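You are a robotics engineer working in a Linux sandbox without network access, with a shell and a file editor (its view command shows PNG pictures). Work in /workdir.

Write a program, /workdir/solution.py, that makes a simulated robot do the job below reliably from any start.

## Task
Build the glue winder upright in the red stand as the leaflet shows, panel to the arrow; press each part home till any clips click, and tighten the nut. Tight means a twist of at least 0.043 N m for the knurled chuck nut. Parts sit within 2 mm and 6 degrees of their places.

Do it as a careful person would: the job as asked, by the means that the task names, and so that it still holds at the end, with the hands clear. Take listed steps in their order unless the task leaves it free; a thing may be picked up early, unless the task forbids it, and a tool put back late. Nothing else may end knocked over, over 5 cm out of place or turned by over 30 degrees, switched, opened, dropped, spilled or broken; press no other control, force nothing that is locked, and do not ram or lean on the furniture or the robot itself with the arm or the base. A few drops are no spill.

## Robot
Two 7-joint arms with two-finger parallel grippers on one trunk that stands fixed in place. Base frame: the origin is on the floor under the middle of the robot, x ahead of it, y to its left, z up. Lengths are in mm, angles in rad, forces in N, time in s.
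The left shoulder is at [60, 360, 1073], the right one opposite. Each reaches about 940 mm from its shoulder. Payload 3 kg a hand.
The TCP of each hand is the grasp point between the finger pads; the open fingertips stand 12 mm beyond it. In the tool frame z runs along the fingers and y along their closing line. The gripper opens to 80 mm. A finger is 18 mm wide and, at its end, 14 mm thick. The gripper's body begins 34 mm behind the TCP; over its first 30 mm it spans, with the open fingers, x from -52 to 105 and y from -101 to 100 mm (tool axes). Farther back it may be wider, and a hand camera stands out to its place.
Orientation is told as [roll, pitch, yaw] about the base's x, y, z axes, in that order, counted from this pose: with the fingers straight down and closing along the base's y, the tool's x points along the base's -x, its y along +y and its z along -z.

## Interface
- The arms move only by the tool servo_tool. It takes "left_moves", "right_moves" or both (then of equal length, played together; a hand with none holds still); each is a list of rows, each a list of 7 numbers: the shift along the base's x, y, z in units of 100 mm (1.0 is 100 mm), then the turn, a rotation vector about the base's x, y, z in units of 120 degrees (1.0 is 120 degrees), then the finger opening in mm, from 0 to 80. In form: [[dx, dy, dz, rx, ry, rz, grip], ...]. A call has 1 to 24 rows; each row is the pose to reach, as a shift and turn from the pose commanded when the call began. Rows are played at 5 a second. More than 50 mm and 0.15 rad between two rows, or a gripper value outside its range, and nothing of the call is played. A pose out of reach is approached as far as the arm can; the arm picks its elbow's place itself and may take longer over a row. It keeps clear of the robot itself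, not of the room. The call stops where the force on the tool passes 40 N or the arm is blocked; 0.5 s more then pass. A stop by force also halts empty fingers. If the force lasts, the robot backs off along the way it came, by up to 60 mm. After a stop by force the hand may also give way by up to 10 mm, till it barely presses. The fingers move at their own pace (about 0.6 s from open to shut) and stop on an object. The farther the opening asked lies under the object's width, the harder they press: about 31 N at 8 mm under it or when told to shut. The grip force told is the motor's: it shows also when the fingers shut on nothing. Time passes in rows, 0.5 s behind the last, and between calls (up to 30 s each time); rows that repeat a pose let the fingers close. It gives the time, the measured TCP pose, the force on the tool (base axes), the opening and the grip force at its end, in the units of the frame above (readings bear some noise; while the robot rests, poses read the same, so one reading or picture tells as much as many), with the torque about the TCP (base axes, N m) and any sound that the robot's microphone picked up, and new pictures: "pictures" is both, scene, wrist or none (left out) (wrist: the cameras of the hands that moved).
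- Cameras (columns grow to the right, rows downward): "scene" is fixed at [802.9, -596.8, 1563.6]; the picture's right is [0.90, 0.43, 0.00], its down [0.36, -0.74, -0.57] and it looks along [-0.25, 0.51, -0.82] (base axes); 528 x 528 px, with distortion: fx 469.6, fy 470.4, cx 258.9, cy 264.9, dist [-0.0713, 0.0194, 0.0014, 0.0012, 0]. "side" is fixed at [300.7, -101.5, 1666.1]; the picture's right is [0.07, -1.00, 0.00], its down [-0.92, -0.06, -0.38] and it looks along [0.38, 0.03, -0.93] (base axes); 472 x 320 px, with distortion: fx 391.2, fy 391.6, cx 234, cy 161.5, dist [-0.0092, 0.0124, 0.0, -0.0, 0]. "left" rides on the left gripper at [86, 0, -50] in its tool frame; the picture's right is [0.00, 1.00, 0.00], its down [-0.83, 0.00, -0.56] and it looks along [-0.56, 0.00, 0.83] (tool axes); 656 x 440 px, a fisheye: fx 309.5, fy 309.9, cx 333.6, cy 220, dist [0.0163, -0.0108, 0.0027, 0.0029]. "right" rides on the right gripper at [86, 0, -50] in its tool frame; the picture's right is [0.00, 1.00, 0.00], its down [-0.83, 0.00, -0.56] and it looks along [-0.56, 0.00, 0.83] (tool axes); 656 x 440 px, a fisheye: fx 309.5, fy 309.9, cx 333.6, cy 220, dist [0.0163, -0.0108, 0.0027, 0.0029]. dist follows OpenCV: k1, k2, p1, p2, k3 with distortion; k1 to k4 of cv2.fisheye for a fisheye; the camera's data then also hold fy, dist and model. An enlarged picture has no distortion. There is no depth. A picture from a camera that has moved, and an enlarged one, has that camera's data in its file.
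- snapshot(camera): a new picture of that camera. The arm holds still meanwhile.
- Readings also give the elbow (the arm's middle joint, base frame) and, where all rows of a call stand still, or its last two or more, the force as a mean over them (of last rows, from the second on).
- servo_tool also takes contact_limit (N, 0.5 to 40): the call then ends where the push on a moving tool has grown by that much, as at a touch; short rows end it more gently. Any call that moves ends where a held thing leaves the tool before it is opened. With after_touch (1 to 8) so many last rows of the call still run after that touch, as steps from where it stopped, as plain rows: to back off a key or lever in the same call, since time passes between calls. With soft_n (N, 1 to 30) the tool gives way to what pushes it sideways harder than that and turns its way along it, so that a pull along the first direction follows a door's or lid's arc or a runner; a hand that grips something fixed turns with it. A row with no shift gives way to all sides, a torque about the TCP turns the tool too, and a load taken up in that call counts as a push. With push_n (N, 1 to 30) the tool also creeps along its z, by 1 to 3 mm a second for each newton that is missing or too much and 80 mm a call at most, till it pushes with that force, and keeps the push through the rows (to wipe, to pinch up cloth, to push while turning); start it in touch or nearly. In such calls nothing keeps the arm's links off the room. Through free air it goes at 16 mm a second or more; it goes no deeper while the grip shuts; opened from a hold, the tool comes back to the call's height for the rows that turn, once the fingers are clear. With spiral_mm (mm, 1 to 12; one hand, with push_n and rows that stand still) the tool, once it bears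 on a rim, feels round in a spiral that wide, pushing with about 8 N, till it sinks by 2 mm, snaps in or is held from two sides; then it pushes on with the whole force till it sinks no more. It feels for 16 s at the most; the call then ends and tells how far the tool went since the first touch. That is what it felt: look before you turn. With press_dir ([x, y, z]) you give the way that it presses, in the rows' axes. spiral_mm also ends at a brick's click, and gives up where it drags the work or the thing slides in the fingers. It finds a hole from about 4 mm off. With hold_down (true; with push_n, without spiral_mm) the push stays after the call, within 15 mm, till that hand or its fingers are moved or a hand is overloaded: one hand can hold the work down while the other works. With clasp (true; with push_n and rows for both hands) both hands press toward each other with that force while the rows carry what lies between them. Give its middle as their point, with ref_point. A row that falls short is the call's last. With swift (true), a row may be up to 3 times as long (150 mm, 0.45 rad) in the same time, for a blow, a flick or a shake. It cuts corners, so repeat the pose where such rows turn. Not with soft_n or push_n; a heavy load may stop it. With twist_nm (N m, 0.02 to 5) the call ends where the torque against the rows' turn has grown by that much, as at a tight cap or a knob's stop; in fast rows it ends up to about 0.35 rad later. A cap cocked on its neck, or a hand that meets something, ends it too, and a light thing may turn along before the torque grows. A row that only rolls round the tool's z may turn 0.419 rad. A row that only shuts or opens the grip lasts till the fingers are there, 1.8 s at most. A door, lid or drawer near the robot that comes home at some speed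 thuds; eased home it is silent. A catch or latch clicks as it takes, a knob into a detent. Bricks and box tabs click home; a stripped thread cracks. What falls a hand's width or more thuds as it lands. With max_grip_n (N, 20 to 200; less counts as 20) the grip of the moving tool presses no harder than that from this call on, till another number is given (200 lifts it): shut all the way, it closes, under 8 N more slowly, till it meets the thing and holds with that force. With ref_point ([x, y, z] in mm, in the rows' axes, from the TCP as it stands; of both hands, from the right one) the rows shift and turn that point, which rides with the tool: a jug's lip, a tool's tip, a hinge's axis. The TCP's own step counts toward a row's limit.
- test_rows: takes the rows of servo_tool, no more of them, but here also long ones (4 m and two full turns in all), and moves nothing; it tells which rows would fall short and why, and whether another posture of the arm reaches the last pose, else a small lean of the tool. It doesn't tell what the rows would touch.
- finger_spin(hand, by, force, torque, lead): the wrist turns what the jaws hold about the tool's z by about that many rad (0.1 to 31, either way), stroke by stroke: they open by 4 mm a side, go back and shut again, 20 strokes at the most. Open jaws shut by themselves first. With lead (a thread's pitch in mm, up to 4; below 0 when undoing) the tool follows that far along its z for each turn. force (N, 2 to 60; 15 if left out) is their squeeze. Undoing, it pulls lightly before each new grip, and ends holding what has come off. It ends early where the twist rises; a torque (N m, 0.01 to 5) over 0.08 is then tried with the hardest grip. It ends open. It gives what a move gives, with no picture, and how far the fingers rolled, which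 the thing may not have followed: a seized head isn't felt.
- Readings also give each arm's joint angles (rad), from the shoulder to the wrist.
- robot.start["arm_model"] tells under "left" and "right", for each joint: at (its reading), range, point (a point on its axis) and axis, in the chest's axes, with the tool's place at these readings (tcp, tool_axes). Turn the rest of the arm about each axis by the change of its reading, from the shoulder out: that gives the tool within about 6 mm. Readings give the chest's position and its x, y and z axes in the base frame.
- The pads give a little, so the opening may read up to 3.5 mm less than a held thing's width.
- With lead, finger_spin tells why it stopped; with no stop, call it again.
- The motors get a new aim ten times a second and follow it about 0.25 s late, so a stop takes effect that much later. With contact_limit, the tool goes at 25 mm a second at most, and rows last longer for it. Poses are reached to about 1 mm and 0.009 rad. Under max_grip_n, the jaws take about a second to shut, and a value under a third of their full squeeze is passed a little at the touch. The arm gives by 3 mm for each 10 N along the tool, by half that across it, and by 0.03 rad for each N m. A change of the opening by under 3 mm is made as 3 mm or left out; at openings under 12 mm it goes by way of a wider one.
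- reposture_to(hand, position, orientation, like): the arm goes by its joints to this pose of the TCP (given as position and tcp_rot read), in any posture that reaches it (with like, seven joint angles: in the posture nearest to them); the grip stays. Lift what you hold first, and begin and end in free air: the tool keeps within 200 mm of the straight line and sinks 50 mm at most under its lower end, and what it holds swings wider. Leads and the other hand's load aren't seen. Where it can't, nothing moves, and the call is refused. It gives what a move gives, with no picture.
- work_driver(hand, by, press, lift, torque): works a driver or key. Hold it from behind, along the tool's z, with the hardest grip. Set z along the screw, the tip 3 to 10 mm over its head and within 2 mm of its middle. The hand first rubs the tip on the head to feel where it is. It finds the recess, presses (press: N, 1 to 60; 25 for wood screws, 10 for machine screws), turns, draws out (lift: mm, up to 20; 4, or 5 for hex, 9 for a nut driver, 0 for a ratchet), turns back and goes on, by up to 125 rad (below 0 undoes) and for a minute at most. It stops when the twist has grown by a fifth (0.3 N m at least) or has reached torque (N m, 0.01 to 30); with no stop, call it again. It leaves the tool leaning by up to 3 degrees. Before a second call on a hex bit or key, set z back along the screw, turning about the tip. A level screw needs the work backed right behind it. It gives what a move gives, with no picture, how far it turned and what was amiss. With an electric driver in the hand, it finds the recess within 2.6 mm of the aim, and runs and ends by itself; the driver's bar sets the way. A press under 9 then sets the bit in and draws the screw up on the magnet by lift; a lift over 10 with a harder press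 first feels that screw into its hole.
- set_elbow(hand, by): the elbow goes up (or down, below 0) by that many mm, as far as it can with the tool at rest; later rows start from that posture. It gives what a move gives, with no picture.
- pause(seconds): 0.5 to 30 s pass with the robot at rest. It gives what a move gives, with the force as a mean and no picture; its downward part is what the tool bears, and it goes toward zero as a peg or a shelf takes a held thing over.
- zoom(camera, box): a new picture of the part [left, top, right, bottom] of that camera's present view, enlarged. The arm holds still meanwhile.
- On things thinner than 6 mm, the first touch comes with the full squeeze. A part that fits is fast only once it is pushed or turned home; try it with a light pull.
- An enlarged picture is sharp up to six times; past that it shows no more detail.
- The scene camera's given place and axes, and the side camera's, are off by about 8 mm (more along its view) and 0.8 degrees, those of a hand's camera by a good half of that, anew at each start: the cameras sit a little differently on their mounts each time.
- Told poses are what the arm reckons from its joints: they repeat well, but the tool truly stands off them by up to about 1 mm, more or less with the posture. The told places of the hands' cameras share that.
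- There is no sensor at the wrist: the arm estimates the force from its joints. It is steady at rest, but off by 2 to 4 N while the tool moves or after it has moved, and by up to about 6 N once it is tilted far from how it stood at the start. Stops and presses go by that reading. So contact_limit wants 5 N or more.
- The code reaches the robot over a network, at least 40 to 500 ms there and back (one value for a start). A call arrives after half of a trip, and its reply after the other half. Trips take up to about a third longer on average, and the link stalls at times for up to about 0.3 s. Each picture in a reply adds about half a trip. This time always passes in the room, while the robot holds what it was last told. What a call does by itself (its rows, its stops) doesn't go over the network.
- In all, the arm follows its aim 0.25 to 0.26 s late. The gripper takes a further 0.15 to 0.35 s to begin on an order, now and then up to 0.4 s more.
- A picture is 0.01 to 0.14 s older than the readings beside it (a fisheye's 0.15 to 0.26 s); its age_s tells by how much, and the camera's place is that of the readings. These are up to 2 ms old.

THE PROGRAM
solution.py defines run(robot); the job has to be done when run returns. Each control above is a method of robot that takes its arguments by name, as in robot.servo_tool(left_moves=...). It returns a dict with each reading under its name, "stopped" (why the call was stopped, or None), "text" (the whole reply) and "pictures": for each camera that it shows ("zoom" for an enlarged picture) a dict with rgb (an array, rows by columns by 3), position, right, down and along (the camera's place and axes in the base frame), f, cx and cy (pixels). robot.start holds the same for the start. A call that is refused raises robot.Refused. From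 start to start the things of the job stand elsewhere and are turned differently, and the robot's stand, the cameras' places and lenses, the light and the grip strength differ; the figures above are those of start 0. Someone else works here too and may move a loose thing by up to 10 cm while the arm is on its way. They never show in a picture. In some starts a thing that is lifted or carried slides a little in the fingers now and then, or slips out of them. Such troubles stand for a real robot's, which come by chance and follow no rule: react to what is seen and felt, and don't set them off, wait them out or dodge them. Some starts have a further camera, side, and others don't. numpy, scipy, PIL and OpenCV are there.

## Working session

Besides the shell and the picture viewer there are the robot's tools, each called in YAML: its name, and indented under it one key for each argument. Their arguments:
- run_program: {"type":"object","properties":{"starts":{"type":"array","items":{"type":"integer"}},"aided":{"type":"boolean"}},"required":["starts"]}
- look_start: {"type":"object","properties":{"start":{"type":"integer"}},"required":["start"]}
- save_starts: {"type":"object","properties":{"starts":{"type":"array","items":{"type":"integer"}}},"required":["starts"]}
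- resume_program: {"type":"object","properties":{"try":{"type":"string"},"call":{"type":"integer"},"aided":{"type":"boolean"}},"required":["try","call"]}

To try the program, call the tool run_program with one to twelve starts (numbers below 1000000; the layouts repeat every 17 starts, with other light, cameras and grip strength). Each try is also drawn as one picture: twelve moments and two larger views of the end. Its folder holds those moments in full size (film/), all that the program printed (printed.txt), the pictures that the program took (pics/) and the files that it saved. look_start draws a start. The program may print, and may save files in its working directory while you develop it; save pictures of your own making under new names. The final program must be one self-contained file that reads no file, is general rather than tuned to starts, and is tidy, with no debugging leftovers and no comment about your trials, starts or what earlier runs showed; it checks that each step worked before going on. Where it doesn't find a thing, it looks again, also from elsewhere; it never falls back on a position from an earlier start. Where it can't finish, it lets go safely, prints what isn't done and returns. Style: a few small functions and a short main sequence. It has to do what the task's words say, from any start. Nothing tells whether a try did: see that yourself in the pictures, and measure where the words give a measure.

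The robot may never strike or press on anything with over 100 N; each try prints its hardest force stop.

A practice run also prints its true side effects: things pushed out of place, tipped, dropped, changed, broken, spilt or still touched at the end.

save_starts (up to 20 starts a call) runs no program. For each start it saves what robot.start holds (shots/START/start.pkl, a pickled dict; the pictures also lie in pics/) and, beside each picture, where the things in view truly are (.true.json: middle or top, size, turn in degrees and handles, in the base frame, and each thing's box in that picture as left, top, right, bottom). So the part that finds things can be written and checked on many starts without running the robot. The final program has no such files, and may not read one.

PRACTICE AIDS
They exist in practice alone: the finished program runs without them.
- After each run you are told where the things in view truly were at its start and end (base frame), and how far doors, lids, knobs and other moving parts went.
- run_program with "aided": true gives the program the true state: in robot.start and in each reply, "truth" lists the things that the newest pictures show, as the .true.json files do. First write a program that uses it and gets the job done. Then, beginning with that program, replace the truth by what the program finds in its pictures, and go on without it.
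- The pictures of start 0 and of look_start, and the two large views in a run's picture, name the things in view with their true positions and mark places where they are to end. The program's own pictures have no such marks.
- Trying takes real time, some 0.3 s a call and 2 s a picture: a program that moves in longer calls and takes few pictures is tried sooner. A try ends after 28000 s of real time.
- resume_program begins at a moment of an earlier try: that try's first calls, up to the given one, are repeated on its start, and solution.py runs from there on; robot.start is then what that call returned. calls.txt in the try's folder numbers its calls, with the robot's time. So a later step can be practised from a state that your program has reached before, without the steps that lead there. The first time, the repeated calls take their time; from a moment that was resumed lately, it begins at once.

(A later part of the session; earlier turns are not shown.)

```bash
cd /workdir; cat src/k_build.py src/l_nut.py src/x_main.py
```

```text
# ---------------------------------------------------------------- building

WELL_SEEN = 0.26


def watch(room, arm, point):
    """Brings the other arm's camera to where it sees the point past this arm's hand and fingers."""
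    def cost(off, azimuth, elevation, away):
        along = apply(turn(Z, azimuth) @ turn(Y, elevation), X)
        ray = apply(arm.tool, 5 * Z) + np.arange(-away, 0, 8)[:, None] * along
        return (abs(off - 45) / 15 + away / 150 + abs(elevation - 24) / 10 + abs((azimuth - facing + 180) % 360 - 180) / 60
                + max(12 - gap(HAND, arm.tool, ray), 0) / 2 + 8 * max(along @ arm.tool[:3, 2] - 0.5, 0))

    other, closing = room.other(arm), heading(arm.tool[:3, 1])
    facing = heading(point - other.chain.points[0])
    options = [(off, azimuth, elevation, away)
               for off in (45, 35, 55, 25, 65, 10) for azimuth in closing + np.array([off, -off, 180 + off, 180 - off])
               for elevation in (24, 32, 40, 15) for away in (250, 320, 400, 480, 600)]
    stations = [option[1:] for option in sorted(options, key=lambda option: cost(*option))]
    if not room.go_to_see(other, point, stations):
        room.refold_for(other, other.home)
        if not room.go_to_see(other, point, stations):
            raise Trouble(f"the {other.side} arm finds no place from which to watch the build")


def sight(room, arm, thing, point, radius=38, play=2.0, pivot=None):
    """Fits the thing and the build to a view of the point by each camera. Tells how well the thing shows."""
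    built = [each for name, each in room.things.items() if name in room.built and each is not thing]
    views = [room.look(each, point, radius, [thing, *room.screens()]) for each in (arm, room.other(arm))]
    eye = views[0].eye
    cameras = {view.mount: slack(view.mount.pose, 1.5, spread) for view, spread in zip(views, (0.001, 0.05))}
    lock_on([(view, each) for view in views for each in built], cameras, 4)
    if pivot is None:
        leans = [turn(axis, degrees / max(thing.shape.radius, 15)) for degrees in (150, -150, 300, -300) for axis in (X, Y)]
        best_of(views, thing, leans, play, 3, 2.5 * play, enough=0.45, in_each=0.42)
    else:
        swing_on(views, thing, pivot)
    loose = {each: slack(pose(each.middle), 0.15, 0.3) for each in built[1:]}
    shares = fit([(view, each) for each in (thing, *built) for view in views],
                 {**loose, **cameras, thing: slack(pose(thing.middle), np.divide(play, 2), 1.5)}, widths=(0.25, 0.2, 0.15, 0.1, 0.1))
    shown = showing(thing, views, shares)
    for each in (thing, *built):
        each.pose = pose(eye - views[0].eye) @ each.pose
    return shown


def sight_in_build(room, arm, part, thing):
    """As sight, for a part that is in the build. The rod sinks to the bottom by itself, but may lean any way."""
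    if part.name == "rod":
        foot = apply(room.things["chuck body"].pose, (PARTS["collet"].seat + part.seat) * Z)
        thing.pose = pose(foot) @ turn(Z, heading(thing.pose[:3, 0]))
        return sight(room, arm, thing, foot + 36 * Z, 52, (1, 1, 0.05), pivot=foot + 9 * Z)
    return sight(room, arm, thing, apply(thing.pose, min(part.shape.middle[2], 20) * Z))


def check_load(room, arm):
    """Finds by both cameras how the part truly sits in the fingers."""
    held = arm.held()
    for play in (2, 4):
        shown = sight(room, arm, held, held.pose[:3, 3], play=play)
        if shown > WELL_SEEN:
            break
    if shown < WELL_SEEN / 2:
        raise Trouble(f"the {arm.grasp.part.name} doesn't show between the fingers")
    arm.load.pose = inverse(arm.tool) @ held.pose


def check_panel(room, arm):
    """Makes sure that the held housing has its ribs below and its panel on the side that is meant for the arrow."""
    held = arm.held()
    right_way_round([room.look(room.other(arm), apply(held.pose, 30 * Z), 55, room.screens())], held, 2, 2)
    flip = inverse(arm.held().pose) @ held.pose
    note('  panel',six(flip))
    if angle(flip, np.eye(4)) > 90:
        arm.load.pose, arm.taken_from = arm.load.pose @ flip, arm.taken_from @ flip
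        raise Trouble("the housing is the wrong way round")


def in_line(room, part, gate, height, now):
    """The pose in which the part is in line with the gate and that far over it, and is turned the least from now."""
    at = room.things[gate].pose @ shift(z=part.gates[gate] + height)
    spin = heading((inverse(at) @ now)[:3, 0])
    return at @ turn(Z, 180 * round(spin / 180) if part.sides else spin)


def tool_in_line(room, arm, gate, height):
    return in_line(room, arm.grasp.part, gate, height, arm.held().pose) @ inverse(arm.load.pose)


def height_over(room, arm, gate):
    """How high the held part's bottom is over the mouth of the gate."""
    return (inverse(room.things[gate].pose) @ arm.held().pose)[2, 3] - arm.grasp.part.gates[gate]


def steer(room, arm, gate, heights, aside=(0, 0), **options):
    """Takes the held part through these heights over the gate, in line with it. Tells whether nothing stopped it."""
    aims = [shift(*aside, (arm.tool - arm.aim)[2, 3]) @ arm.aim_for(tool_in_line(room, arm, gate, each)) for each in heights]
    return not arm.play([*path(arm.aim, aims[0], speed=6), *aims[1:]], rest=1, **options)


def descend(room, arm, gate, height):
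    """Lowers the held part, in line with the gate, to that height over it. Tells whether nothing stopped it."""
    now = height_over(room, arm, gate)
    return now < height + 1.5 or steer(room, arm, gate, np.linspace(now, height, int((now - height) / 4) + 2), contact_limit=12)


def enter(room, arm, gate):
    """Lowers the held part into the gate; where it lands on the rim, lifts it and tries again a little aside."""
    for tries in range(18):
        free = descend(room, arm, gate, 3)
        if tries % 3 == 0:
            check_load(room, arm)
        if free:
            steer(room, arm, gate, (3, 1.5, 0, -1.5, -3), apply(turn(Z, 137.5 * tries), 0.2 * np.sqrt(tries) * X)[:2])
        note('  peck',gate,six(inverse(room.things[gate].pose)@arm.held().pose),'h %.2f'%height_over(room, arm, gate),arm.force)
        if height_over(room, arm, gate) < -1.5:
            return
        arm.go([shift(z=3) @ arm.aim, shift(z=6) @ arm.aim], rest=1)
    raise Trouble(f"the {arm.grasp.part.name} doesn't go into the {gate}")


def press(arm, force, depth):
    """Pushes straight down till clips click, the force is reached or the hand has sunk that far, and eases off.

    The arm bends outward under the load, so its aim is drawn back to keep the hand in place."""
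    free, start, lag = arm.force, arm.tool[:3, 3], (arm.tool - arm.aim)[:3, 3]
    inward = unit((arm.chain.points[0] - start) * (1, 1, 0))
    for _ in range(25):
        push, gone = arm.force - free, arm.tool[:3, 3] - start
        if arm.clicked and push[2] > 12 or push[2] > force or -gone[2] > depth:
            break
        down = np.clip((force - push[2]) / 2.5, 1.2, 2.5)
        aside = (0.2 * down * inward + 0.15 * push) * (push[2] > 2.5) - 0.7 * gone
        if arm.play([shift(*aside[:2], -down) @ arm.aim], rest=1):
            return
        note('   press gone',arm.tool[:3,3]-start,'lag',(arm.tool-arm.aim)[:3,3],arm.force-free,arm.width,'%.1f'%angle(arm.tool,arm.aim))
    arm.play(path(arm.aim, pose(arm.tool[:3, 3] - lag, arm.aim[:3, :3]), speed=3))


def hold_over(room, move):
    """Brings the part over the build, and the other hand's camera to where it can watch."""
    arm, part = move.arm, move.grasp.part
    goal = in_line(room, part, list(part.gates)[0], 8, move.goal)
    room.move(arm, over(room, arm, goal @ inverse(arm.load.pose), arm.width, 7))
    watch(room, arm, goal[:3, 3])
    check_load(room, arm)
    if part.name == "housing":
        check_panel(room, arm)


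def push_in(room, arm):
    """Takes the held part through its gates and presses it home."""
    part = arm.grasp.part
    for gate in part.gates:
        if height_over(room, arm, gate) > 60:
            room.park(room.other(arm))
            descend(room, arm, gate, 6)
            watch(room, arm, arm.held().pose[:3, 3])
        enter(room, arm, gate)
    descend(room, arm, part.base, 4 - part.travel)
    note('   press from %.2f'%(height_over(room, arm, part.base)+part.travel))
    press(arm, part.press, height_over(room, arm, part.base) + part.travel + 5)
    let_go(room, arm)


def drop_in(room, arm):
    """Lets the held part slide into a pocket that is too narrow for the fingers, from just over its rim."""
    part = arm.grasp.part
    descend(room, arm, part.base, 3)
    check_load(room, arm)
    tool = tool_in_line(room, arm, part.base, 0)
    rim = room.things[part.base].pose[2, 3] + part.gates[part.base]
    arm.home_in(shift(z=max(rim + 0.2 - lowest(arm.grasp.boxes, tool), 0)) @ tool, within=0.25)
    thing = let_go(room, arm)
    thing.pose = in_line(room, part, part.base, -part.travel, thing.pose)


def press_on_top(room, arm, part, force):
    """Presses on the part with the fingertips, or with one of them if it lies in a pocket. Gives the arm that did it, if any."""
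    corners, thing = part.shape.triangles.reshape(-1, 3), room.things[part.name]
    opening = 40 if part.drops else 7 if part.name in ON_THE_SHAFT else 0
    crown = corners[np.hypot(*corners[:, :2].T) > 3.6 * (part.name in ON_THE_SHAFT), 2].max() + FINGER.high[2]
    at = pose(apply(thing.pose, crown * Z), room.things["stand"].pose[:3, :3])
    tools = [at @ turn(Z, side) @ DOWNWARD @ shift(y=27 * part.drops) for side in ((0, 180) if part.drops else (90, 270))]
    options = [(each.effort(tool) + (each is not arm), each, tool) for each in room.arms for tool in tools
               if gap(HAND, tool, room.dots()) > 3 and each.chain.reach(tool) is not None]
    if not options:
        return None
    _, arm, tool = min(options, key=lambda option: option[0])
    room.move(arm, over(room, arm, tool, opening, 8), opening, rest=1)
    arm.home_in(shift(z=2 + 2 * part.drops) @ tool)
    arm.clicked = False
    press(arm, force, 12)
    thing.pose[2, 3] += min((arm.tool - tool)[2, 3], 0)
    rise(room, arm, 8)
    return arm


def misfit(room, arm, part):
    """How far a part in the build is aside of its seat and over it, and how it leans. None if it doesn't show."""
    thing = room.things[part.name]
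    was, shown = thing.pose, sight_in_build(room, arm, part, thing)
    if shown < WELL_SEEN:
        thing.pose = was
    at = inverse(room.things[part.base].pose @ shift(z=part.seat)) @ thing.pose
    note('SEATED',part.name,six(at),'%.2f'%shown,'CLICKED' if arm.clicked else '')
    return (np.hypot(*apply(at, 6 * Z)[:2]), at[2, 3], np.degrees(np.arccos(min(at[2, 2], 1)))) if shown > WELL_SEEN / 2 else None


def make_sure(room, arm, part):
    """Tells whether the part is home. If it stands too high, or its clips haven't clicked, it is pressed again."""
    clicked = False
    for presses in range(3):
        clicked |= arm.clicked and part.has_clips
        aside, high, lean = misfit(room, arm, part) or (np.inf, 0, 0)
        if aside < 2 and high < (1, 1.5, 2)[presses] and lean < part.lean and (clicked or not part.has_clips or presses):
            return True
        if aside > 4 or high > 12 or presses == 2:
            break
        arm = press_on_top(room, arm, part, max(1.15 * part.press, 8)) or arm
        watch(room, arm, room.things[part.name].middle)
    return clicked


def add_to_build(room, part):
    """Notes the part as built. Its pose is turned to agree with the stand's as far as its shape allows."""
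    thing = room.things[part.name]
    spin = heading((inverse(room.things["stand"].pose) @ thing.pose)[:3, 0])
    thing.pose = thing.pose @ turn(Z, -180 * round(spin / 180) if part.sides else -spin)
    room.built.append(part.name)
    room.tried.clear()


# ---------------------------------------------------------------- the nut and the rod

PITCH, THREAD = 0.75, 1080  # mm a turn, and degrees from the thread's start to its end
DRAWN_BACK = shift(z=-45)


def picture_upright(room, *names):
    """Takes these parts to stand straight up in their seats, wherever they leaned last."""
    for part in map(PARTS.get, names):
        room.things[part.name].pose = pose(apply(room.things[part.base].pose, part.seat * Z))


def holds_in_place(room, part):
    """The ways to take hold of a part in the build that are within reach, the cheapest first."""
    planner = Planner(room, part)
    for planner.spare in (SPARE_AT_EASE, SPARE_AT_LEAST):
        holds = [*itertools.islice((hold for hold in planner.holds_at(planner.at, SQUARE) if all(
            planner.reaches(hold.arm, tool, shift(z=25)) for tool in (hold.tool, hold.tool @ DRAWN_BACK))), 12)]
        if holds:
            return holds
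    raise Trouble(f"no hand gets at the {part.name}")


class Spanner:
    """A hand that turns the nut stroke by stroke, with a grip too light to strip the thread."""

    def __init__(self, room, hold, joints, turned=0.0):
        nut = room.things["nut"].pose
        self.arm, self.opening, self.point, self.tool = hold.arm, hold.grasp.opening + 1, nut[:3, 3], nut @ inverse(hold.load)
        self.now, self.turned, self.lag = 0.0, turned, np.zeros(3)
        back, ahead = (self.free_arc(room, joints, way) for way in (1, -1))
        self.length = min(back + ahead, 120)
        self.first = (back - ahead + self.length) / 2

    def free_arc(self, room, joints, way):
        """How many degrees the hand can go round the nut, one way."""
        dots = room.dots(without=room.built)
        for degrees in range(0, 127, 7):
            there = about(self.point, turn(Z, way * (degrees + 7))) @ self.tool
            joints = self.arm.chain.solve(there, joints, 0.15)
            if joints is None or min(room.links_leeway(self.arm, joints, dots), room.arms_leeway(self.arm, joints).min(),
                                     gap(HAND, there, dots) - 10) < 0:
                break
        return degrees

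    def at(self, degrees, push=0.0):
        """The aim for the hand at that angle round the nut, which it follows down the thread."""
        down = push + PITCH * min(self.turned, THREAD) / 360
        return pose(-self.lag - down * Z) @ about(self.point, turn(Z, degrees)) @ self.tool

    def swing(self, to, push=0.0):
        self.arm.go([self.at(each, push) for each in np.linspace(self.now, to, int(abs(to - self.now) / 7.6) + 2)[1:]], rest=1)
        self.now = to

    def stroke(self):
        """Turns the nut on from a new grip. Tells whether it is fast: then its corners slip past the pads and part them."""
        self.swing(self.first)
        self.lag = (self.arm.tool - self.arm.aim)[:3, 3]
        self.arm.go([self.at(self.first)], 0, rest=2, max_grip_n=20)
        widths, steps = [self.arm.width], 1 if self.turned + self.length < THREAD - 60 else int(np.ceil(self.length / 15))
        for to in self.first - self.length * np.arange(1, steps + 1) / steps:
            self.turned += self.now - to
            self.swing(to, push=1)
            widths.append(self.arm.width)
            note('   turned %.0f'%self.turned,widths,(self.arm.tool-self.arm.aim)[:3,3]-self.lag,self.arm.force)
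            slipped = np.ptp(widths[1:]) > 0.6
            if slipped:
                break
        self.arm.set_grip(self.opening)
        return slipped

    def run_down(self):
        """Goes on till the nut has proved fast in two grips running, and tells whether it has."""
        slips = 0
        while slips < 2 and self.turned < 1.6 * THREAD and self.length > 25:
            slips = slips + 1 if self.stroke() else 0
        return slips == 2


def tighten(room):
    """Comes at the nut from the side, past the rod, turns it till it is fast, and checks that it has gone all the way down."""
    part = PARTS["nut"]
    picture_upright(room, "collet", "rod", "nut")
    hold = max(holds_in_place(room, part), key=lambda hold: Spanner(room, hold, hold.arm.chain.reach(hold.tool)).length)
    arm, opening = hold.arm, hold.grasp.opening + 1
    room.move(arm, over(room, arm, hold.tool @ DRAWN_BACK, opening, 8), opening)
    watch(room, arm, room.things["nut"].middle)
    high = (misfit(room, arm, part) or (0, 0, 0))[1]
    room.park(room.other(arm))
    picture_upright(room, "nut")
    arm.go(path(arm.aim, room.things["nut"].pose @ inverse(hold.load), speed=6), contact_limit=10)
    spanner = Spanner(room, hold, arm.joints, turned=np.clip(-high / PITCH * 360, 0, THREAD) * (high < -0.8))
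    note('  spanner',arm.side,label(hold.grasp),spanner.first,spanner.length,spanner.turned)
    fast = spanner.run_down()
    spanner.swing(0)
    arm.go(path(arm.aim, arm.aim @ DRAWN_BACK, speed=8))
    room.things["nut"].pose[2, 3] -= PITCH * THREAD / 360
    watch(room, arm, room.things["nut"].middle)
    if not fast or (misfit(room, arm, part) or (0, 0, 0))[1] > -1.4:
        raise Trouble("the nut isn't tight")


def stand_rod(room):
    """The rod has play in the collet: takes it by its top, sets it upright and lets go, till it stays so."""
    part = PARTS["rod"]
    picture_upright(room, "collet", "rod")
    room.things["nut"].pose = pose(room.things["nut"].pose[:3, 3])
    hold = holds_in_place(room, part)[0]
    arm = hold.arm
    room.move(arm, over(room, arm, hold.tool, hold.grasp.opening, 10), hold.grasp.opening)
    watch(room, arm, room.things["rod"].middle)
    for _ in range(5):
        rod = room.things["rod"]
        if sight_in_build(room, arm, part, rod) < WELL_SEEN:
            raise Trouble("the rod doesn't show")
        note('  rod stands',six(rod.pose))
        if rod.pose[2, 2] > np.cos(np.radians(2)):
            return
        grip(room, replace(hold, tool=rod.pose @ inverse(hold.load)))
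        held = arm.held()
        if sight_in_build(room, arm, part, held) > WELL_SEEN:
            arm.load.pose = inverse(arm.tool) @ held.pose
        arm.home_in(tool_in_line(room, arm, part.base, height_over(room, arm, part.base)), within=0.3)
        let_go(room, arm)
    raise Trouble("the rod doesn't stay upright")


# ---------------------------------------------------------------- the job

def free_hands(room):
    """After a step that failed: puts back what a hand still holds, notes what it has lost, and draws the hands up."""
    for arm in room.arms:
        if arm.load:
            arm.play([arm.aim], 0, rest=2)
            part = arm.grasp.part
            if part.name in room.built:
                let_go(room, arm)
            elif arm.width > arm.grasp.width / 3:
                rise(room, arm)
                put_down(room, arm, arm.taken_from)
            else:
                room.things[part.name], arm.load = arm.held(), None
                room.lose(part.name)
        arm.play([arm.aim], max(arm.grip, arm.width + 7), rest=1)
        rise(room, arm)


def persist(room, step, *arguments, tries=6):
    """Does a step; if it fails, frees the hands and tries it again."""
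    for again in range(tries):
        try:
            if again:
                free_hands(room)
            return step(room, *arguments)
        except (Trouble, room.refusal) as trouble:
            note('TROUBLE',__import__('traceback').format_exc())
            reason = trouble
    raise Trouble(reason)


def is_in_seat(room, part):
    """Whether a part that was last known to be at the build has ended in its seat, after another press if need be."""
    was, seat = room.things.get(part.name), room.things[part.base].pose @ shift(z=part.seat)
    last = room.misses.get(part.name, [np.full(3, np.inf)])[-1] if was is None else was.middle
    if np.linalg.norm((last - seat[:3, 3])[:2]) > 25:
        return False
    thing, arm = Thing(part.shape, seat), room.nearest_arm(seat[:3, 3])
    room.park(room.other(arm))
    view_from_above(room, arm, thing.middle, 50, away=220)
    watch(room, arm, thing.middle)
    if sight_in_build(room, arm, part, thing) < WELL_SEEN:
        return False
    room.things[part.name] = thing
    return make_sure(room, arm, part)


def build_in(room, part):
    """Brings the part to its seat in the build and presses it home."""
    if not is_in_seat(room, part):
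        move = fetch(room, part)
        hold_over(room, move)
        (drop_in if part.drops else push_in)(room, move.arm)
        if not make_sure(room, move.arm, part):
            raise Trouble(f"the {part.name} isn't in its place")
    add_to_build(room, part)


def withdraw(room):
    free_hands(room)
    for arm in room.arms:
        room.park(arm)


def run(robot):
    room = Room(robot)
    steps = [("look the table over", survey), ("clear round the stand", clear_round_stand),
             *[(f"build the {part.name} in", build_in, part) for part in PARTS.values()],
             ("tighten the nut", tighten), ("set the rod upright", stand_rod)]
    try:
        while steps:
            persist(room, *steps[0][1:])
            steps.pop(0)
        print("The glue winder is built and its nut is tight.")
    except Trouble as trouble:
        print(f"Stopped: {trouble}. Not done: {', '.join(step[0] for step in steps)}.")
    try:
        persist(room, withdraw)
    except Trouble as trouble:
        print(f"The hands aren't clear: {trouble}.")
```

```bash
cd /workdir; grep -nE "TROUBLE|SEATED|TRUTH|refold|WRONG|missing" runs/043_start92/log.txt | cut -c1-220 | head -70; echo; grep -nE "TROUBLE|WRONG|missing|refold" runs/043_start71/log.txt | cut -c1-200 | head -60
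```

```text
1:missing []
2:TRUTH 
20:TRUTH 
39:SEATED tail piece [ 0.02  0.22  0.07 -0.07  0.03  0.09] 0.58 
40:TRUTH tail [-0.1 -0.2 21.3]/0
57:SEATED contact board [  0.87  -0.14  -0.3   -0.72  -2.02 179.44] 0.41 
58:TRUTH tail [-0.2 -0.1 21.6]/0 cont [ 0.5 -0.8 23.6]/0
80:SEATED cell sleeve [ 0.12  0.08 -0.56 -0.07  0.23  0.06] 0.07 CLICKED
81:TRUTH tail [-0.2 -1.7 60.8]/5 cont [-0.2 -1.8 63.8]/5 cell [-0.3 -3.2 84.8]/5
102:SEATED cell [ -0.15  -0.02  -6.36  -0.     0.17 -57.14] 0.25 
103:TRUTH cont [-442.1  391.7 -730.1]/0 cell [-441.4  390.9 -708.1]/0 cell [-1.4 -0.2 31.4]/0
122:SEATED control board [   1.1     1.22  -10.35   -0.46   -0.44 -179.88] 0.71 
123:TRUTH cell [-440.8  390.2 -708.3]/0 cell [-0.8 -0.9 31.3]/0 cont [ 1.3  1.2 49.3]/0
142:SEATED motor mount [ -0.41   0.02 -10.84   1.36   0.42 179.76] 0.60 
156:SEATED motor mount [ -0.65  -0.09 -10.85   1.4    1.38 179.91] 0.64 
157:TRUTH cell [-0.8 -1.  31. ]/0 cont [ 1.3  1.  49. ]/0 moto [-0.1 -0.4 58. ]/0
185:SEATED motor [ -0.26   0.08   0.07  -0.46   0.23 179.86] 0.56 
186:TRUTH cont [ 0.7  2.  49.6]/0 moto [-0.8  0.6 58.5]/0 moto [-0.8  0.5 67.5]/0
205:SEATED gearbox [-0.44  0.3   0.12  0.21  0.06 -0.3 ] 0.58 
206:TRUTH moto [-0.6  0.3 58.5]/0 moto [-0.7  0.3 67.5]/0 gear [-0.7  0.2 93.5]/0
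226:SEATED bearing [ -0.23  -0.16  -0.38   0.46   0.32 121.44] 0.55 
227:TRUTH moto [-0.5  0.5 67.6]/0 gear [-0.5  0.4 93.6]/0 bear [-0.5  0.4 92.6]/0
263:SEATED housing [-0.14  0.35 -7.53 -1.06 -0.14  0.13] 0.56 
280:SEATED housing [-0.25  0.54 -7.45 -1.22 -0.29 -0.64] 0.52 
281:TRUTH gear [ 7.2  4.  93.3]/21 bear [ 7.2  4.  92.3]/21 hous [ 0.2 -0.2 59.3]/0
317:TROUBLE Traceback (most recent call last):
371:SEATED nose piece [  -0.03   -0.55   -3.31    0.14   -0.75 -179.78] 0.17 
386:SEATED nose piece [   4.68   -0.09   -2.32   -0.29   -0.81 -179.71] 0.10 
387:TROUBLE Traceback (most recent call last):
433:TROUBLE Traceback (most recent call last):
485:TROUBLE Traceback (most recent call last):
535:TROUBLE Traceback (most recent call last):
556:TROUBLE Traceback (most recent call last):
567:TRUTH gear [ 5.2  1.4 93.3]/7 bear [ 5.9  0.7 92.3]/7 hous [-0.5  0.1 60.3]/1

1:missing ['collet']
51:TROUBLE Traceback (most recent call last):
79:TROUBLE Traceback (most recent call last):
237:TROUBLE Traceback (most recent call last):
377:TROUBLE Traceback (most recent call last):
392:TROUBLE Traceback (most recent call last):
403:TROUBLE Traceback (most recent call last):
414:TROUBLE Traceback (most recent call last):
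429:TROUBLE Traceback (most recent call last):
```

```bash
cd /workdir; sed -n 58,103p runs/043_start92/log.txt | cut -c1-220; cat src/c_parts.py
```

```text
TRUTH tail [-0.2 -0.1 21.6]/0 cont [ 0.5 -0.8 23.6]/0
checkpoint contact board call 136 t None cpu 66 MB 478
cell sleeve left 0/0 last []
  shown 0.36
 measure cell sleeve True moved [-0.66  2.36 -1.08] 2.5 [480.24  80.11 739.     0.     0.    -2.54] low -0.22 vs truth [ 0.24  0.11 -1.1 ] yaw -2.0 tilt 0.0
cell sleeve left 0/0 last []
    home_in [ 0.16 -0.91  2.25] [ 0.6  0.4 -0.7] None
    home_in [-0.04 -0.01 -0.15] [ 0.8  0.5 -0.8] None
  width 18.9 of 18.8 28.2
 sight 150 moved [ 0.05 -0.31  0.34 -0.2  -0.01  0.26] build [-0.09  0.51  0.21] in stand [ 0.61 -0.84 35.6  -0.17  0.32  0.64] last [ 0.95 -0.31 20.98  1.34 -0.38 -0.15] 0.51
 sight 153 moved [-0.02 -0.01  0.04 -0.01 -0.    0.01] build [ 0.16 -0.59 -0.09] in stand [-0.33 -0.02 30.32  0.04 -0.43  0.59] last [ 0.96 -0.34 20.97  1.34 -0.39 -0.13] 0.50
  peck tail piece [ 0.77  0.08 12.35  0.06 -0.13  0.03] h -0.75 [-1.8  1.1  4. ]
  peck tail piece [-0.62 -0.12 10.95  0.06 -0.01  0.03] h -2.15 [-0.2 -2.2  2.4]
   press from 1.45
   press gone [ 0.5 -0.3 -0.2] lag [ 0.37 -0.71  3.15] [-0.4  0.5  4. ] 18.9 0.4
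   press gone [ 0.5 -0.3 -0.4] lag [ 1.21 -1.26  5.45] [ 0.  -0.2  6.8] 18.9 0.5
   press gone [ 0.2 -0.5 -0.5] lag [ 1.69 -1.9   7.85] [0.6 0.4 9.9] 18.9 0.8
   press gone [ 0.  -0.5 -0.8] lag [ 1.97 -2.57 10.05] [-0.2 -0.1 14.7] 18.9 0.8
   press gone [ 0.1 -0.3 -1. ] lag [ 2.52 -2.96 12.35] [-0.4 -0.7 17.8] 18.9 1.0
   # 162 servo_tool heard: snap
   press gone [ 0.2  0.  -1.8] lag [ 3.18 -3.03 14.05] [ 0.4 -0.5 20.4] 18.9 1.0
 sight 167 moved [-1.1   2.51 -0.42  1.16  0.53  0.61] build [0.05 0.18 0.62] in stand [-0.91  2.39 22.7   1.32  0.74  1.2 ] last [ 0.96 -0.35 20.97  1.34 -0.39 -0.13] 0.07
SEATED cell sleeve [ 0.12  0.08 -0.56 -0.07  0.23  0.06] 0.07 CLICKED
TRUTH tail [-0.2 -1.7 60.8]/5 cont [-0.2 -1.8 63.8]/5 cell [-0.3 -3.2 84.8]/5
checkpoint cell sleeve call 167 t None cpu 71 MB 478
cell right 90/0 last []
   # 168 servo_tool heard: thud
  shown 0.44
 measure cell True moved [-1.04 -0.17  1.93] 0.8 [ 693.93 -115.86  738.97    0.      0.     -4.83] low -0.25 vs truth [-0.07 -0.86 -1.13] yaw -150.0 tilt 0.0
cell right 90/0 last []
    home_in [ 0.27 -1.04  2.28] [-0.6  1.3  0.8] None
    home_in [-0.53  0.56 -0.22] [-1.6  1.5  0.1] None
  width 14.8 of 16.4 27.8
 sight 182 moved [ 0.    0.38  0.06  0.45 -0.01  2.67] build [-0.45 -1.17 -0.85] in stand [  0.45   0.41  73.21   0.5    0.01 -56.46] last [ 0.26 -0.12 23.1   0.17  0.22  0.65] 0.49
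 sight 185 moved [ 0.04 -0.04  0.   -0.01 -0.13  0.44] build [ 0.22  0.13 -0.02] in stand [  0.71  -0.3   53.33  -0.03  -0.04 -56.54] last [ 0.23 -0.1  23.12  0.13  0.23  0.64] 0.44
  peck cell sleeve [ -0.18   0.17  24.61  -0.02   0.17 -57.18] h -2.49 [-1.6  0.9  0.2]
   press from 4.41
   press gone [ 0.1  0.1 -2. ] lag [ 0.32 -0.2   0.01] [0.1 0.2 0.2] 14.8 0.3
   press gone [-0.2 -0.2 -3.1] lag [ 0.09 -0.43  0.43] [-0.7 -0.1 -0.1] 14.8 0.3
   press gone [-0.2  0.  -4.4] lag [-0.05 -0.37  0.77] [-1.1  0.4 -0.6] 14.8 0.3
   press gone [-0.2  0.2 -6.7] lag [-0.19 -0.17  0.31] [-1.   0.1 -0.9] 14.8 0.3
   press gone [-0.1  0.  -8.6] lag [-0.23 -0.23  0.37] [-1.6 -0.4 -1.2] 14.8 0.3
   press gone [ -0.2  -0.1 -10.6] lag [-0.4  -0.33  0.45] [-1.8 -0.3 -1.7] 14.8 0.3
 sight 198 moved [-1.09 -2.62 -2.31 -0.18  1.3   0.3 ] build [0.01 0.14 0.25] in stand [ -2.74  -0.61  15.29   0.46   1.73 -56.24] last [ 0.23 -0.07 23.14  0.12  0.23  0.6 ] 0.25
SEATED cell [ -0.15  -0.02  -6.36  -0.     0.17 -57.14] 0.25 
TRUTH cont [-442.1  391.7 -730.1]/0 cell [-441.4  390.9 -708.1]/0 cell [-1.4 -0.2 31.4]/0

UPRIGHT, UPSIDE_DOWN, ON_FRONT, ON_BACK, ON_SIDE = np.eye(4), turn(X, 180), turn(X, 90), turn(X, -90), turn(Y, 90)
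FLIPS = [turn(axis, 180) for axis in (X, Y, Z)]
CLIPS = 27.0  # the hardest push on a part with clips; it slips in the fingers beyond that


@dataclass(eq=False)
class Part:
    """What the leaflet tells of a part. Heights on it count from its bottom, those in the build from the stand's foot."""
    name: str
    colour: str  # by which it is sought
    seat: float  # the height of its bottom over that of its last gate
    gates: dict  # the parts that guide it on its way down, each with the height on it where that begins
    tips: tuple  # the heights on it at which the fingertips may end, the best first
    top: float  # the height up to which the pads can hold it
    sides: tuple = ()  # the turns of a hand that closes along its y at which it fits the fingers; none if it is round
    press: float = 4.0
    slides: float = 0.0  # how far it may be left to slide home, where the fingers can't follow it
    lean: float = 5.0  # how many degrees it may lean at its seat
    rests: tuple = (UPRIGHT,)  # how it is likely to lie
    mark: float = None  # the height up to which it catches the eye, if not all of it does

    @property
    def shape(self):
        return SHAPES[self.name]

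    @property
    def base(self):
        return list(self.gates)[-1]

    @property
    def travel(self):
        """How far it goes down from the mouth of its last gate."""
        return self.gates[self.base] - self.seat

    @property
    def drops(self):
        """Whether it has to be let go before it is in its gate."""
        return self.slides > self.travel

    @property
    def has_clips(self):
        return self.press == CLIPS

    def width(self, side, tips):
        """How wide it is between the pads of a hand that is turned by side and reaches down to that height."""
        corners = self.shape.triangles.reshape(-1, 3)
        return 2 * np.max(corners[corners[:, 2] > tips] @ turn(Z, side)[:3, 1])

    def stances(self, rests):
        """These rests, each with the yaws in which to look for it."""
        count = int(np.clip(self.shape.radius, 12, 30))
        return [(rest, 180 * i / count) for rest in rests
                for i in range(2 * count if abs(rest[2, 2]) < 0.5 else count if self.sides else 1)]

    def guises(self, tumbled):
        """How it may show, each a shape with its stances and how likely that is."""
        others = [rest for rest in (UPRIGHT, UPSIDE_DOWN, ON_FRONT, *((ON_BACK, ON_SIDE) if self.sides else ()))
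                  if tumbled and not any(rest is likely for likely in self.rests)]
        return [(ROD_IN_HOLDER if self.name == "rod" else self.shape, self.stances(self.rests), 1.0),
                *[(self.shape, self.stances([rest]), 0.9) for rest in others]]


ACROSS_Y, EITHER_WAY = (0, 180), (0, 180, 90, 270)
PARTS = {part.name: part for part in [
    Part("tail piece", "black", 14.1, {"stand": 19.25}, (8.6, 0), 13.1, EITHER_WAY, 8),
    Part("contact board", "blue", 7.1, {"tail piece": 13.1}, (-0.3,), 2.3, ACROSS_Y, slides=7),
    Part("cell sleeve", "white", 9.5, {"tail piece": 13.1}, (12, 19, 5), 27.1, EITHER_WAY, CLIPS, rests=(ON_FRONT,)),
    Part("cell", "green", 0.8, {"cell sleeve": 27.1}, (28.5, 8), 32.3, rests=(UPRIGHT, ON_FRONT)),
    Part("control board", "green", 34.55, {"cell sleeve": 41.8}, (-2.5, 0), 2.45, ACROSS_Y),
    Part("motor mount", "orange", 37.95, {"cell sleeve": 41.8}, (2, 9), 13.9, EITHER_WAY, CLIPS),
    Part("motor", "steel", 5.1, {"motor mount": 13.9}, (10.5, 15), 20.4, EITHER_WAY, 6),
    Part("gearbox", "gold", 15.5, {"motor": 22.85}, (3, 14), 18.3, EITHER_WAY, 6),
    Part("bearing", "blue", 18.4, {"gearbox": 43.4}, (0.8,), 5.2),
    Part("housing", "grey", 7.1, {"gearbox": 18.35, "motor mount": 13.9, "tail piece": 13.1}, (64, 40, 10), 90,
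         EITHER_WAY, CLIPS, rests=(ON_FRONT, ON_BACK), mark=24),
    Part("nose piece", "black", 84.4, {"gearbox": 43.4, "housing": 90}, (6.6,), 10.4, EITHER_WAY, CLIPS),
    Part("chuck body", "gold", 35.6, {"gearbox": 43.4}, (0.8,), 10, press=CLIPS, rests=(ON_FRONT,)),
    Part("collet", "copper", 9.7, {"chuck body": 18.7}, (10.2, 5), 13.1, slides=5.5, lean=7),
    Part("rod", "steel", 0.4, {"collet": 13.15}, (66, 40), 94, press=5, lean=15),
    Part("nut", "blue", 13.3, {"rod": 78.5, "chuck body": 18.7}, (3, 9), 15.6),
]}
ON_THE_SHAFT = ("motor", "gearbox", "bearing", "nose piece")
```

```bash
cd /workdir; sed -n '25,100p;215,260p' runs/043_start71/log.txt | cut -c1-200 | grep -v "^  File\|^    return\|^Traceback\|home_in"; echo ......; sed -n '340,470p' runs/043_start71/log.txt | cut -c1-200 | grep -v "^  File\|^    return\|^Traceback"
```

```text
checkpoint tail piece call 290 t None cpu 137 MB 715
contact board left 180/0 last []
  shown 0.57
 measure contact board True moved [-0.01  0.2   1.12] 0.2 [432.82   8.91 752.53  -0.     0.   134.97] low 8.19 vs truth [-0.18 -0.09  0.13] yaw -45.0 tilt 0.0
contact board left 180/0 last []
  width 18.1 of 19.2 17.6
 sight 303 moved [-0.91  0.16  0.78  9.21  0.48 -0.48] build [ 0.04 -0.14 -0.01] in stand [  0.4   -0.68  36.28  -0.3   14.06 178.87] last [-0.28 -0.29 14.18  0.03  0.04  0.05] 0.18
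 sight 305 moved [-0.01 -0.05 -0.   -0.03 -0.02  0.03] build [ 0.01 -0.    0.  ] in stand [  0.4   -0.63  36.27  -0.26  14.02 178.9 ] last [-0.25 -0.3  14.18  0.04  0.02 -0.  ] 0.17
 sight 308 moved [-0.01  0.07 -0.01 -0.06  0.02  0.34] build [-0.21  0.14  0.04] in stand [   0.21   -0.58   31.05    0.34   -0.04 -179.52] last [-0.27 -0.32 14.19  0.    0.06  0.09] 0.22
 sight 310 moved [-0.01 -0.   -0.02  0.04  0.02 -0.09] build [-0.01  0.02 -0.02] in stand [   0.24   -0.58   31.06    0.37   -0.1  -179.61] last [-0.28 -0.31 14.17  0.01  0.05  0.13] 0.20
 sight 317 moved [-0.28 -0.21 -0.22  0.39 -0.1  -0.31] build [ 0.27  0.14 -0.27] in stand [ -0.09  -0.4   21.32   0.25   0.6  179.82] last [-0.26 -0.29 14.16  0.02  0.05  0.11] 0.32
SEATED contact board [  0.17  -0.11   0.06   0.17   0.64 179.71] 0.32 
TRUTH tail [ 0.1 -0.8 21.1]/0 cont [ 0.1 -0.8 23.1]/0
checkpoint contact board call 317 t None cpu 144 MB 715
cell sleeve left 270/-45 last ['housing']
housing left 90/60 stopover [ 573.76  155.46  744.34   -0.     -0.   -120.  ] []
  shown 0.36
 measure housing True moved [ 0.2  -0.23  0.8 ] 0.2 [545.62 -37.55 752.85  82.06 -43.78 -43.78] low 0.16 vs truth [ 0.24  0.39 -0.32] yaw -56.0 tilt 90.0
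housing left 90/60 stopover [ 573.76  155.46  744.34   -0.     -0.   -120.  ] []
   # 324 servo_tool stopped in row 6 (left hand): the force on the tool changed by as much as was asked; the commanded pose now lies on the row's line, as far along as the tool got
TROUBLE Traceback (most recent call last):
    move = take(room, part, lambda planner: planner.move_aside(away_from), depth)
    grip(room, move)
    ~~~~^^^^^^^^^^^^
    raise Trouble(f"something is in the way of the {arm.side} hand")
<run_path>.Trouble: something is in the way of the left hand

housing left 270/-50 stopover [573.19 156.88 744.34   0.     0.     0.  ] []
  shown 0.16
  shown 0.19
 measure housing False moved [ 11.69 -13.1    0.46] 179.3 [ 482.88 -101.24  753.31   49.3    93.87   93.87] low 0.62 vs truth [51.93 40.3   0.14] yaw -55.0 tilt 90.0
housing left 90/60 stopover [ 573.76  155.46  744.34   -0.     -0.   -120.  ] ['chuck body']
chuck body left end stopover [561.61 169.68 750.65  29.58 110.4  110.4 ] []
  shown 0.40
 measure chuck body True moved [ 0.81 -0.39  1.28] 178.1 [ 471.13 -161.68  745.24  -81.15   46.16  -46.16] low -0.40 vs truth [ 0.17  0.09 -0.76] yaw 120.0 tilt 90.0
chuck body left end stopover [561.61 169.68 750.64 -87.75  23.51 -23.51] []
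   # 361 servo_tool stopped in row 1 (left hand): the force on the tool passed its limit at 40 N (the readings are from after the stop); the commanded pose is now the measured one
TROUBLE Traceback (most recent call last):
    move = take(room, part, lambda planner: planner.move_aside(away_from), depth)
    grip(room, move)
    ~~~~^^^^^^^^^^^^
    arm.set_grip(0, rest=2, max_grip_n=20 if grasp.part.top < 3 else 200)
    ~~~~~~~~~~~~^^^^^^^^^^^^^^^^^^^^^^^^^^^^^^^^^^^^^^^^^^^^^^^^^^^^^^^^^
    self.go([self.aim], opening, rest, **options)
    ~~~~~~~^^^^^^^^^^^^^^^^^^^^^^^^^^^^^^^^^^^^^^
    raise Trouble(f"the {self.side} arm was {reason}")
<run_path>.Trouble: the left arm was stopped in row 1 (left hand): the force on the tool passed its limit at 40 N (the readings are from after the stop); the commanded pose is now the measured one

chuck body right end stopover [558.43 181.55 750.64 -52.38  90.73 -90.73] []
  shown 0.46
 measure chuck body True moved [-1.03  0.03 -0.14] 2.4 [ 470.31 -161.99  745.1   -81.86   44.33  -44.33] low -0.54 vs truth [-0.86  0.12 -0.9 ] yaw 120.0 tilt 91.0
chuck body right end stopover [558.43 181.55 750.64 -52.38  90.73 -90.73] []
   press gone [-0.3  0.  -5.4] lag [ 0.63 -0.22  2.99] [ 1.8 -0.4  7.1] 11.2 0.2
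 sight 539 moved [-0.07  0.22 -0.31  0.45 -0.09 -0.27] build [-0.44 -0.09 -0.22] in stand [ 0.07 -0.53 66.82  0.16  0.09 -0.46] last [-0.1  -0.45 61.68 -0.37  0.44 -0.07] 0.56
SEATED motor [ 0.13 -0.11  0.04  0.53 -0.35 -0.39] 0.56 
TRUTH cont [-0.2 -1.1 60.6]/0 moto [ 0.5 -0.5 69.6]/0 moto [-0.2 -1.2 79.6]/0
checkpoint motor call 539 t None cpu 232 MB 715
gearbox left 180/0 last []
  shown 0.26
  shown 0.26
 measure gearbox True moved [ 0.44  0.01 -0.57] 0.6 [ 356.81  135.66  738.9    -0.      0.   -142.58] low -0.44 vs truth [-0.19 -0.34 -0.4 ] yaw -142.0 tilt 0.0
gearbox left 180/0 last []
   # 545 servo_tool left hand out of reach, approached as far as the arm can: row 12 (row 12: joint 1, 7 at its end (1 is at the shoulder); short by 6.0 mm and 0.0 rad)
   # 546 servo_tool left hand out of reach, approached as far as the arm can: row 3 (row 3: joint 1, 7 at its end (1 is at the shoulder); short by 5.0 mm and 0.0 rad)
   # 547 servo_tool left hand out of reach, approached as far as the arm can: row 3 (row 3: joint 1, 7 at its end (1 is at the shoulder); short by 5.0 mm and 0.017 rad)
   # 548 servo_tool left hand out of reach, approached as far as the arm can: row 2 (row 2: joint 1, 7 at its end (1 is at the shoulder); short by 4.0 mm and 0.017 rad)
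   # 549 servo_tool left hand out of reach, approached as far as the arm can: row 2 (row 2: joint 1, 7 at its end (1 is at the shoulder); short by 4.0 mm and 0.017 rad)
   # 550 servo_tool left hand out of reach, approached as far as the arm can: row 2 (row 2: joint 1, 7 at its end (1 is at the shoulder); short by 5.0 mm and 0.017 rad)
TROUBLE Traceback (most recent call last):
    move = fetch(room, part)
    move = take(room, part)
    grip(room, move)
    ~~~~^^^^^^^^^^^^
    raise Trouble(f"something is in the way of the {arm.side} hand")
<run_path>.Trouble: something is in the way of the left hand

gearbox left 0/0 last []
  shown 0.34
  shown 0.34
 measure gearbox True moved [0.09 0.06 0.13] 1.0 [ 356.9   135.72  739.04   -0.      0.   -141.56] low -0.30 vs truth [-0.1  -0.28 -0.26] yaw -142.0 tilt 0.0
gearbox left 0/0 last []
  width 15.0 of 14.9 29.9
 sight 569 moved [ 0.24  0.    0.26  0.01 -0.34  0.34] build [0.02 0.07 0.31] in stand [ 0.71 -0.32 97.3   0.22 -0.46  0.05] last [ 0.06 -0.6  66.86  0.17  0.14 -0.44] 0.55
 sight 572 moved [-0.07  0.04 -0.21  0.1   0.4   0.2 ] build [ 0.05 -0.1  -0.15] in stand [-0.29 -0.86 92.24  0.38  0.62 -0.21] last [ 0.04 -0.57 66.87  0.19  0.2  -0.47] 0.49
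......
  width 31.0 of 32.0 30.1
 sight 683 moved [-0.37 -0.48  0.32  0.14  2.45 -0.28] build [0.44 0.24 0.97] in stand [ -0.25  -1.92 133.14  -2.5   -0.28 178.91] last [-0.27 -0.21 21.37  0.19  0.19 -0.15] 0.54
 sight 686 moved [ 0.01 -0.04 -0.04 -0.1  -0.01  0.03] build [ 0.09 -0.   -0.5 ] in stand [ -0.7   -0.91 128.7   -0.33  -0.89 178.95] last [-0.24 -0.23 21.33  0.2   0.14 -0.15] 0.53
  peck gearbox [  0.07  -1.08  40.26   0.21   0.24 179.88] h -3.14 [ 0.2 -1.1  1.2]
 sight 690 moved [-0.02 -0.01 -0.01 -0.08  0.12 -0.13] build [-0.02 -0.18  0.32] in stand [  0.48   0.12 114.07   0.11  -0.4  179.86] last [-0.24 -0.35 21.36  0.07  0.04 -0.12] 0.49
  peck housing [ -0.4    0.56  86.91   0.05  -0.47 179.98] h -3.09 [ 1.4 -1.4  0.6]
   press from 2.51
   press gone [ 0.3  0.3 -0.8] lag [ 0.03 -0.19  1.61] [-0.1 -0.1  2.7] 31.0 0.6
   press gone [ 0.  -0.3 -1. ] lag [ 0.36 -0.28  3.91] [0.5 0.2 7.9] 31.0 0.5
   press gone [-0.2 -0.1 -0.8] lag [ 0.5  -0.03  6.61] [0.  0.1 9. ] 31.0 0.6
   # 695 servo_tool heard: snap
   press gone [ 0.  -0.3 -2.1] lag [ 0.97 -0.04  7.81] [ 0.2 -0.5 13.1] 31.0 0.3
 sight 700 moved [-0.21  0.11  0.29  0.36  0.01  0.04] build [ 0.23 -0.3   0.21] in stand [ -0.23  -0.35 106.45  -0.08   0.17 179.9 ] last [-0.2  -0.37 21.44 -0.02 -0.03 -0.17] 0.53
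SEATED nose piece [   0.02   -0.01    0.62    0.03   -0.14 -179.93] 0.53 CLICKED
TRUTH bear [ -1.6  -0.8 103.6]/0 hous [-1.  -0.1 66.6]/0 nose [ -0.9  -0.1 112.6]/0
checkpoint nose piece call 700 t None cpu 284 MB 715
chuck body left 90/-60 last []
  shown 0.51
 measure chuck body True moved [-0.4   0.26  0.18] 5.0 [558.03 181.65 751.81 -55.58  95.51 -86.72] low 0.34 vs truth [-0.88  1.05 -0.09] yaw 45.0 tilt 94.0
chuck body left 90/-50 last []
    home_in [ 0.47 -0.04  2.09] [3.2 1.4 1.2] None
    home_in [ 0.67  0.06 -0.31] [ 3.4 -0.6  4. ] None
  width 11.6 of 12.7 29.6
 sight 715 moved [-0.13  1.29  0.26  0.96  0.28 -0.05] build [-0.13 -1.14 -0.91] in stand [   1.08   -0.42  142.44    0.89   -0.89 -120.73] last [ -0.28  -0.3  106.36  -0.14  -0.09  -0.14] 0.29
 sight 718 moved [-0.01  0.09  0.03  0.62 -0.09 -0.26] build [0.21 0.65 0.4 ] in stand [  -0.52   -1.39  127.3     1.04   -0.38 -120.98] last [ -0.28  -0.36 106.49   0.13   0.1   -0.14] 0.41
  peck gearbox [  -0.4    -0.08   40.05   -0.38    0.04 -120.05] h -3.35 [ 1.3 -1.2  1.5]
   press from 4.45
   press gone [-0.2  0.  -2.7] lag [ 0.37 -0.13 -0.53] [ 1.  -0.7 -0.1] 11.4 0.3
   press gone [ 0.2 -0.1 -3.2] lag [ 0.63 -0.23  1.47] [ 1.  -0.9  4.1] 11.4 0.3
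   press gone [ 0.2 -0.2 -3.6] lag [ 1.04 -0.54  3.57] [ 0.4 -1.1  7.5] 11.4 0.6
   # 723 servo_tool heard: snap
   press gone [-0.3 -0.1 -3.9] lag [ 1.04 -0.68  5.77] [ 0.2 -0.4  9.9] 11.4 0.7
   press gone [-0.5  0.6 -4. ] lag [ 1.02 -0.26  8.17] [-0.4 -3.  15.1] 11.4 0.9
 sight 729 moved [-0.7   0.33 -0.25 -1.54  0.18 -0.63] build [-0.26 -0.05  0.21] in stand [  -0.56   -0.08  118.1    -0.89    1.79 -121.7 ] last [ -0.23  -0.35 106.51   0.18   0.11  -0.11] 0.45
SEATED chuck body [   0.09    0.81    0.41   -1.09    1.62 -120.78] 0.45 CLICKED
TRUTH hous [-1.2  0.4 66.9]/0 nose [ -1.2   0.4 112.9]/0 chuc [ -1.2   0.3 127.9]/0
checkpoint chuck body call 729 t None cpu 289 MB 715
TROUBLE Traceback (most recent call last):
    move = fetch(room, part)
    move = take(room, part)
    raise Trouble(f"the {part.name} is nowhere to be seen")
<run_path>.Trouble: the collet is nowhere to be seen

collet left 90/90 last []
  shown 0.08
  shown 0.09
 measure collet False moved [-0.14  0.06  1.63] 179.1 [522.02 351.58 743.38 -90.71 -36.13  32.65] low -0.36 vs truth [157.52 398.33  -3.28] yaw 24.0 tilt 0.0
TROUBLE Traceback (most recent call last):
    move = fetch(room, part)
    move = take(room, part)
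    raise Trouble(f"the {part.name} is nowhere to be seen")
<run_path>.Trouble: the collet is nowhere to be seen

TROUBLE Traceback (most recent call last):
    move = fetch(room, part)
    move = take(room, part)
    raise Trouble(f"the {part.name} is nowhere to be seen")
<run_path>.Trouble: the collet is nowhere to be seen

TROUBLE Traceback (most recent call last):
    move = fetch(room, part)
    move = take(room, part)
    raise Trouble(f"the {part.name} is nowhere to be seen")
<run_path>.Trouble: the collet is nowhere to be seen

collet left 90/90 last []
  shown 0.05
  shown 0.06
 measure collet False moved [-0.39  1.23 -0.19] 179.9 [517.86 349.35 747.74 -84.52 -36.52  36.52] low 5.26 vs truth [153.07 395.85   1.74] yaw 24.0 tilt 0.0
TROUBLE Traceback (most recent call last):
    move = fetch(room, part)
    move = take(room, part)
    raise Trouble(f"the {part.name} is nowhere to be seen")
<run_path>.Trouble: the collet is nowhere to be seen

collet left 90/90 last []
  shown 0.06
  shown 0.07
 measure collet False moved [ 0.24  0.79 -0.22] 179.9 [519.28 350.22 746.94 -85.38 -33.58  33.58] low 4.46 vs truth [154.8  397.03   0.94] yaw 24.0 tilt 0.0
collet right 270/0 last []
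  shown 0.21
  shown 0.22
 measure collet True moved [ 0.08 -0.17 -0.21] 1.5 [360.24 -42.06 739.02  -0.    -0.   175.08] low -0.33 vs truth [ 0.24 -0.06 -0.41] yaw 24.0 tilt 0.0
collet right 270/0 last []
    home_in [-0.84  0.46  0.03] [ 0.5  1.  -0.8] None
    home_in [0.06 0.16 0.23] [ 0.1  1.  -0.7] None
  width 4.9 of 6.3 29.9
 sight 1944 moved [-0.05  0.03  0.3  -0.82  0.19  0.1 ] build [-0.29  0.45 -0.85] in stand [   0.05   -1.69  144.16   -2.58    2.34 -179.58] last [ -0.44  -0.17 118.17   0.78   1.17  -0.  ] 0.59
 sight 1947 moved [ 0.01  0.03  0.02 -0.2  -0.07 -0.16] build [0.   0.38 0.09] in stand [ -0.15  -0.29 137.89   2.23  -2.02 179.74] last [ -0.39  -0.15 118.21   0.7    1.05  -0.  ] 0.61
  peck chuck body [ -0.04   0.16  13.28  -0.13  -0.03 179.77] h -5.42 [0.8 1.  0. ]
   press from 3.58
   press gone [ 0.1 -0.1 -1. ] lag [-0.81  0.16 -1.82] [-0.1  0.   0.3] 4.9 0.6
   press gone [ 0.3  0.  -3.1] lag [-0.54  0.19 -2.44] [-0.3 -0.4  0.6] 4.9 0.6
   press gone [ 0.3  0.  -3.6] lag [-0.33  0.19 -1.58] [-0.1 -0.7  1.8] 4.9 0.6
   press gone [ 0.5  0.3 -3.5] lag [ 0.08  0.49 -0.28] [-0.4 -0.9  4.5] 4.9 0.6
 sight 1957 moved [ 0.76  0.68 -0.24  1.65 -0.32  0.06] build [ 0.    0.19 -0.02] in stand [ -0.75  -0.33 128.07   2.02   1.47 179.76] last [ -0.47  -0.08 118.22   0.63   1.01  -0.01] 0.40
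SEATED collet [ -0.45  -0.14   0.15   0.44   2.46 179.76] 0.40 
TRUTH nose [ -0.3  -0.2 113.7]/0 chuc [ -0.3  -0.2 128.7]/0 coll [ -0.2  -0.2 135.7]/0
checkpoint collet call 1957 t None cpu 730 MB 715
rod right 30/0 last []
  shown 0.23
  shown 0.23
 measure rod True moved [0.07 0.06 6.07] 1.6 [732.82 -17.23 749.71   0.     0.     0.5 ] low 5.37 vs truth [-0.18 -0.23  4.81] yaw -45.0 tilt 1.0
rod right 30/0 last []
    home_in [-0.52  0.13  0.24] [ 1.   0.5 -1.6] None
  width 1.3 of 1.9 29.2
```

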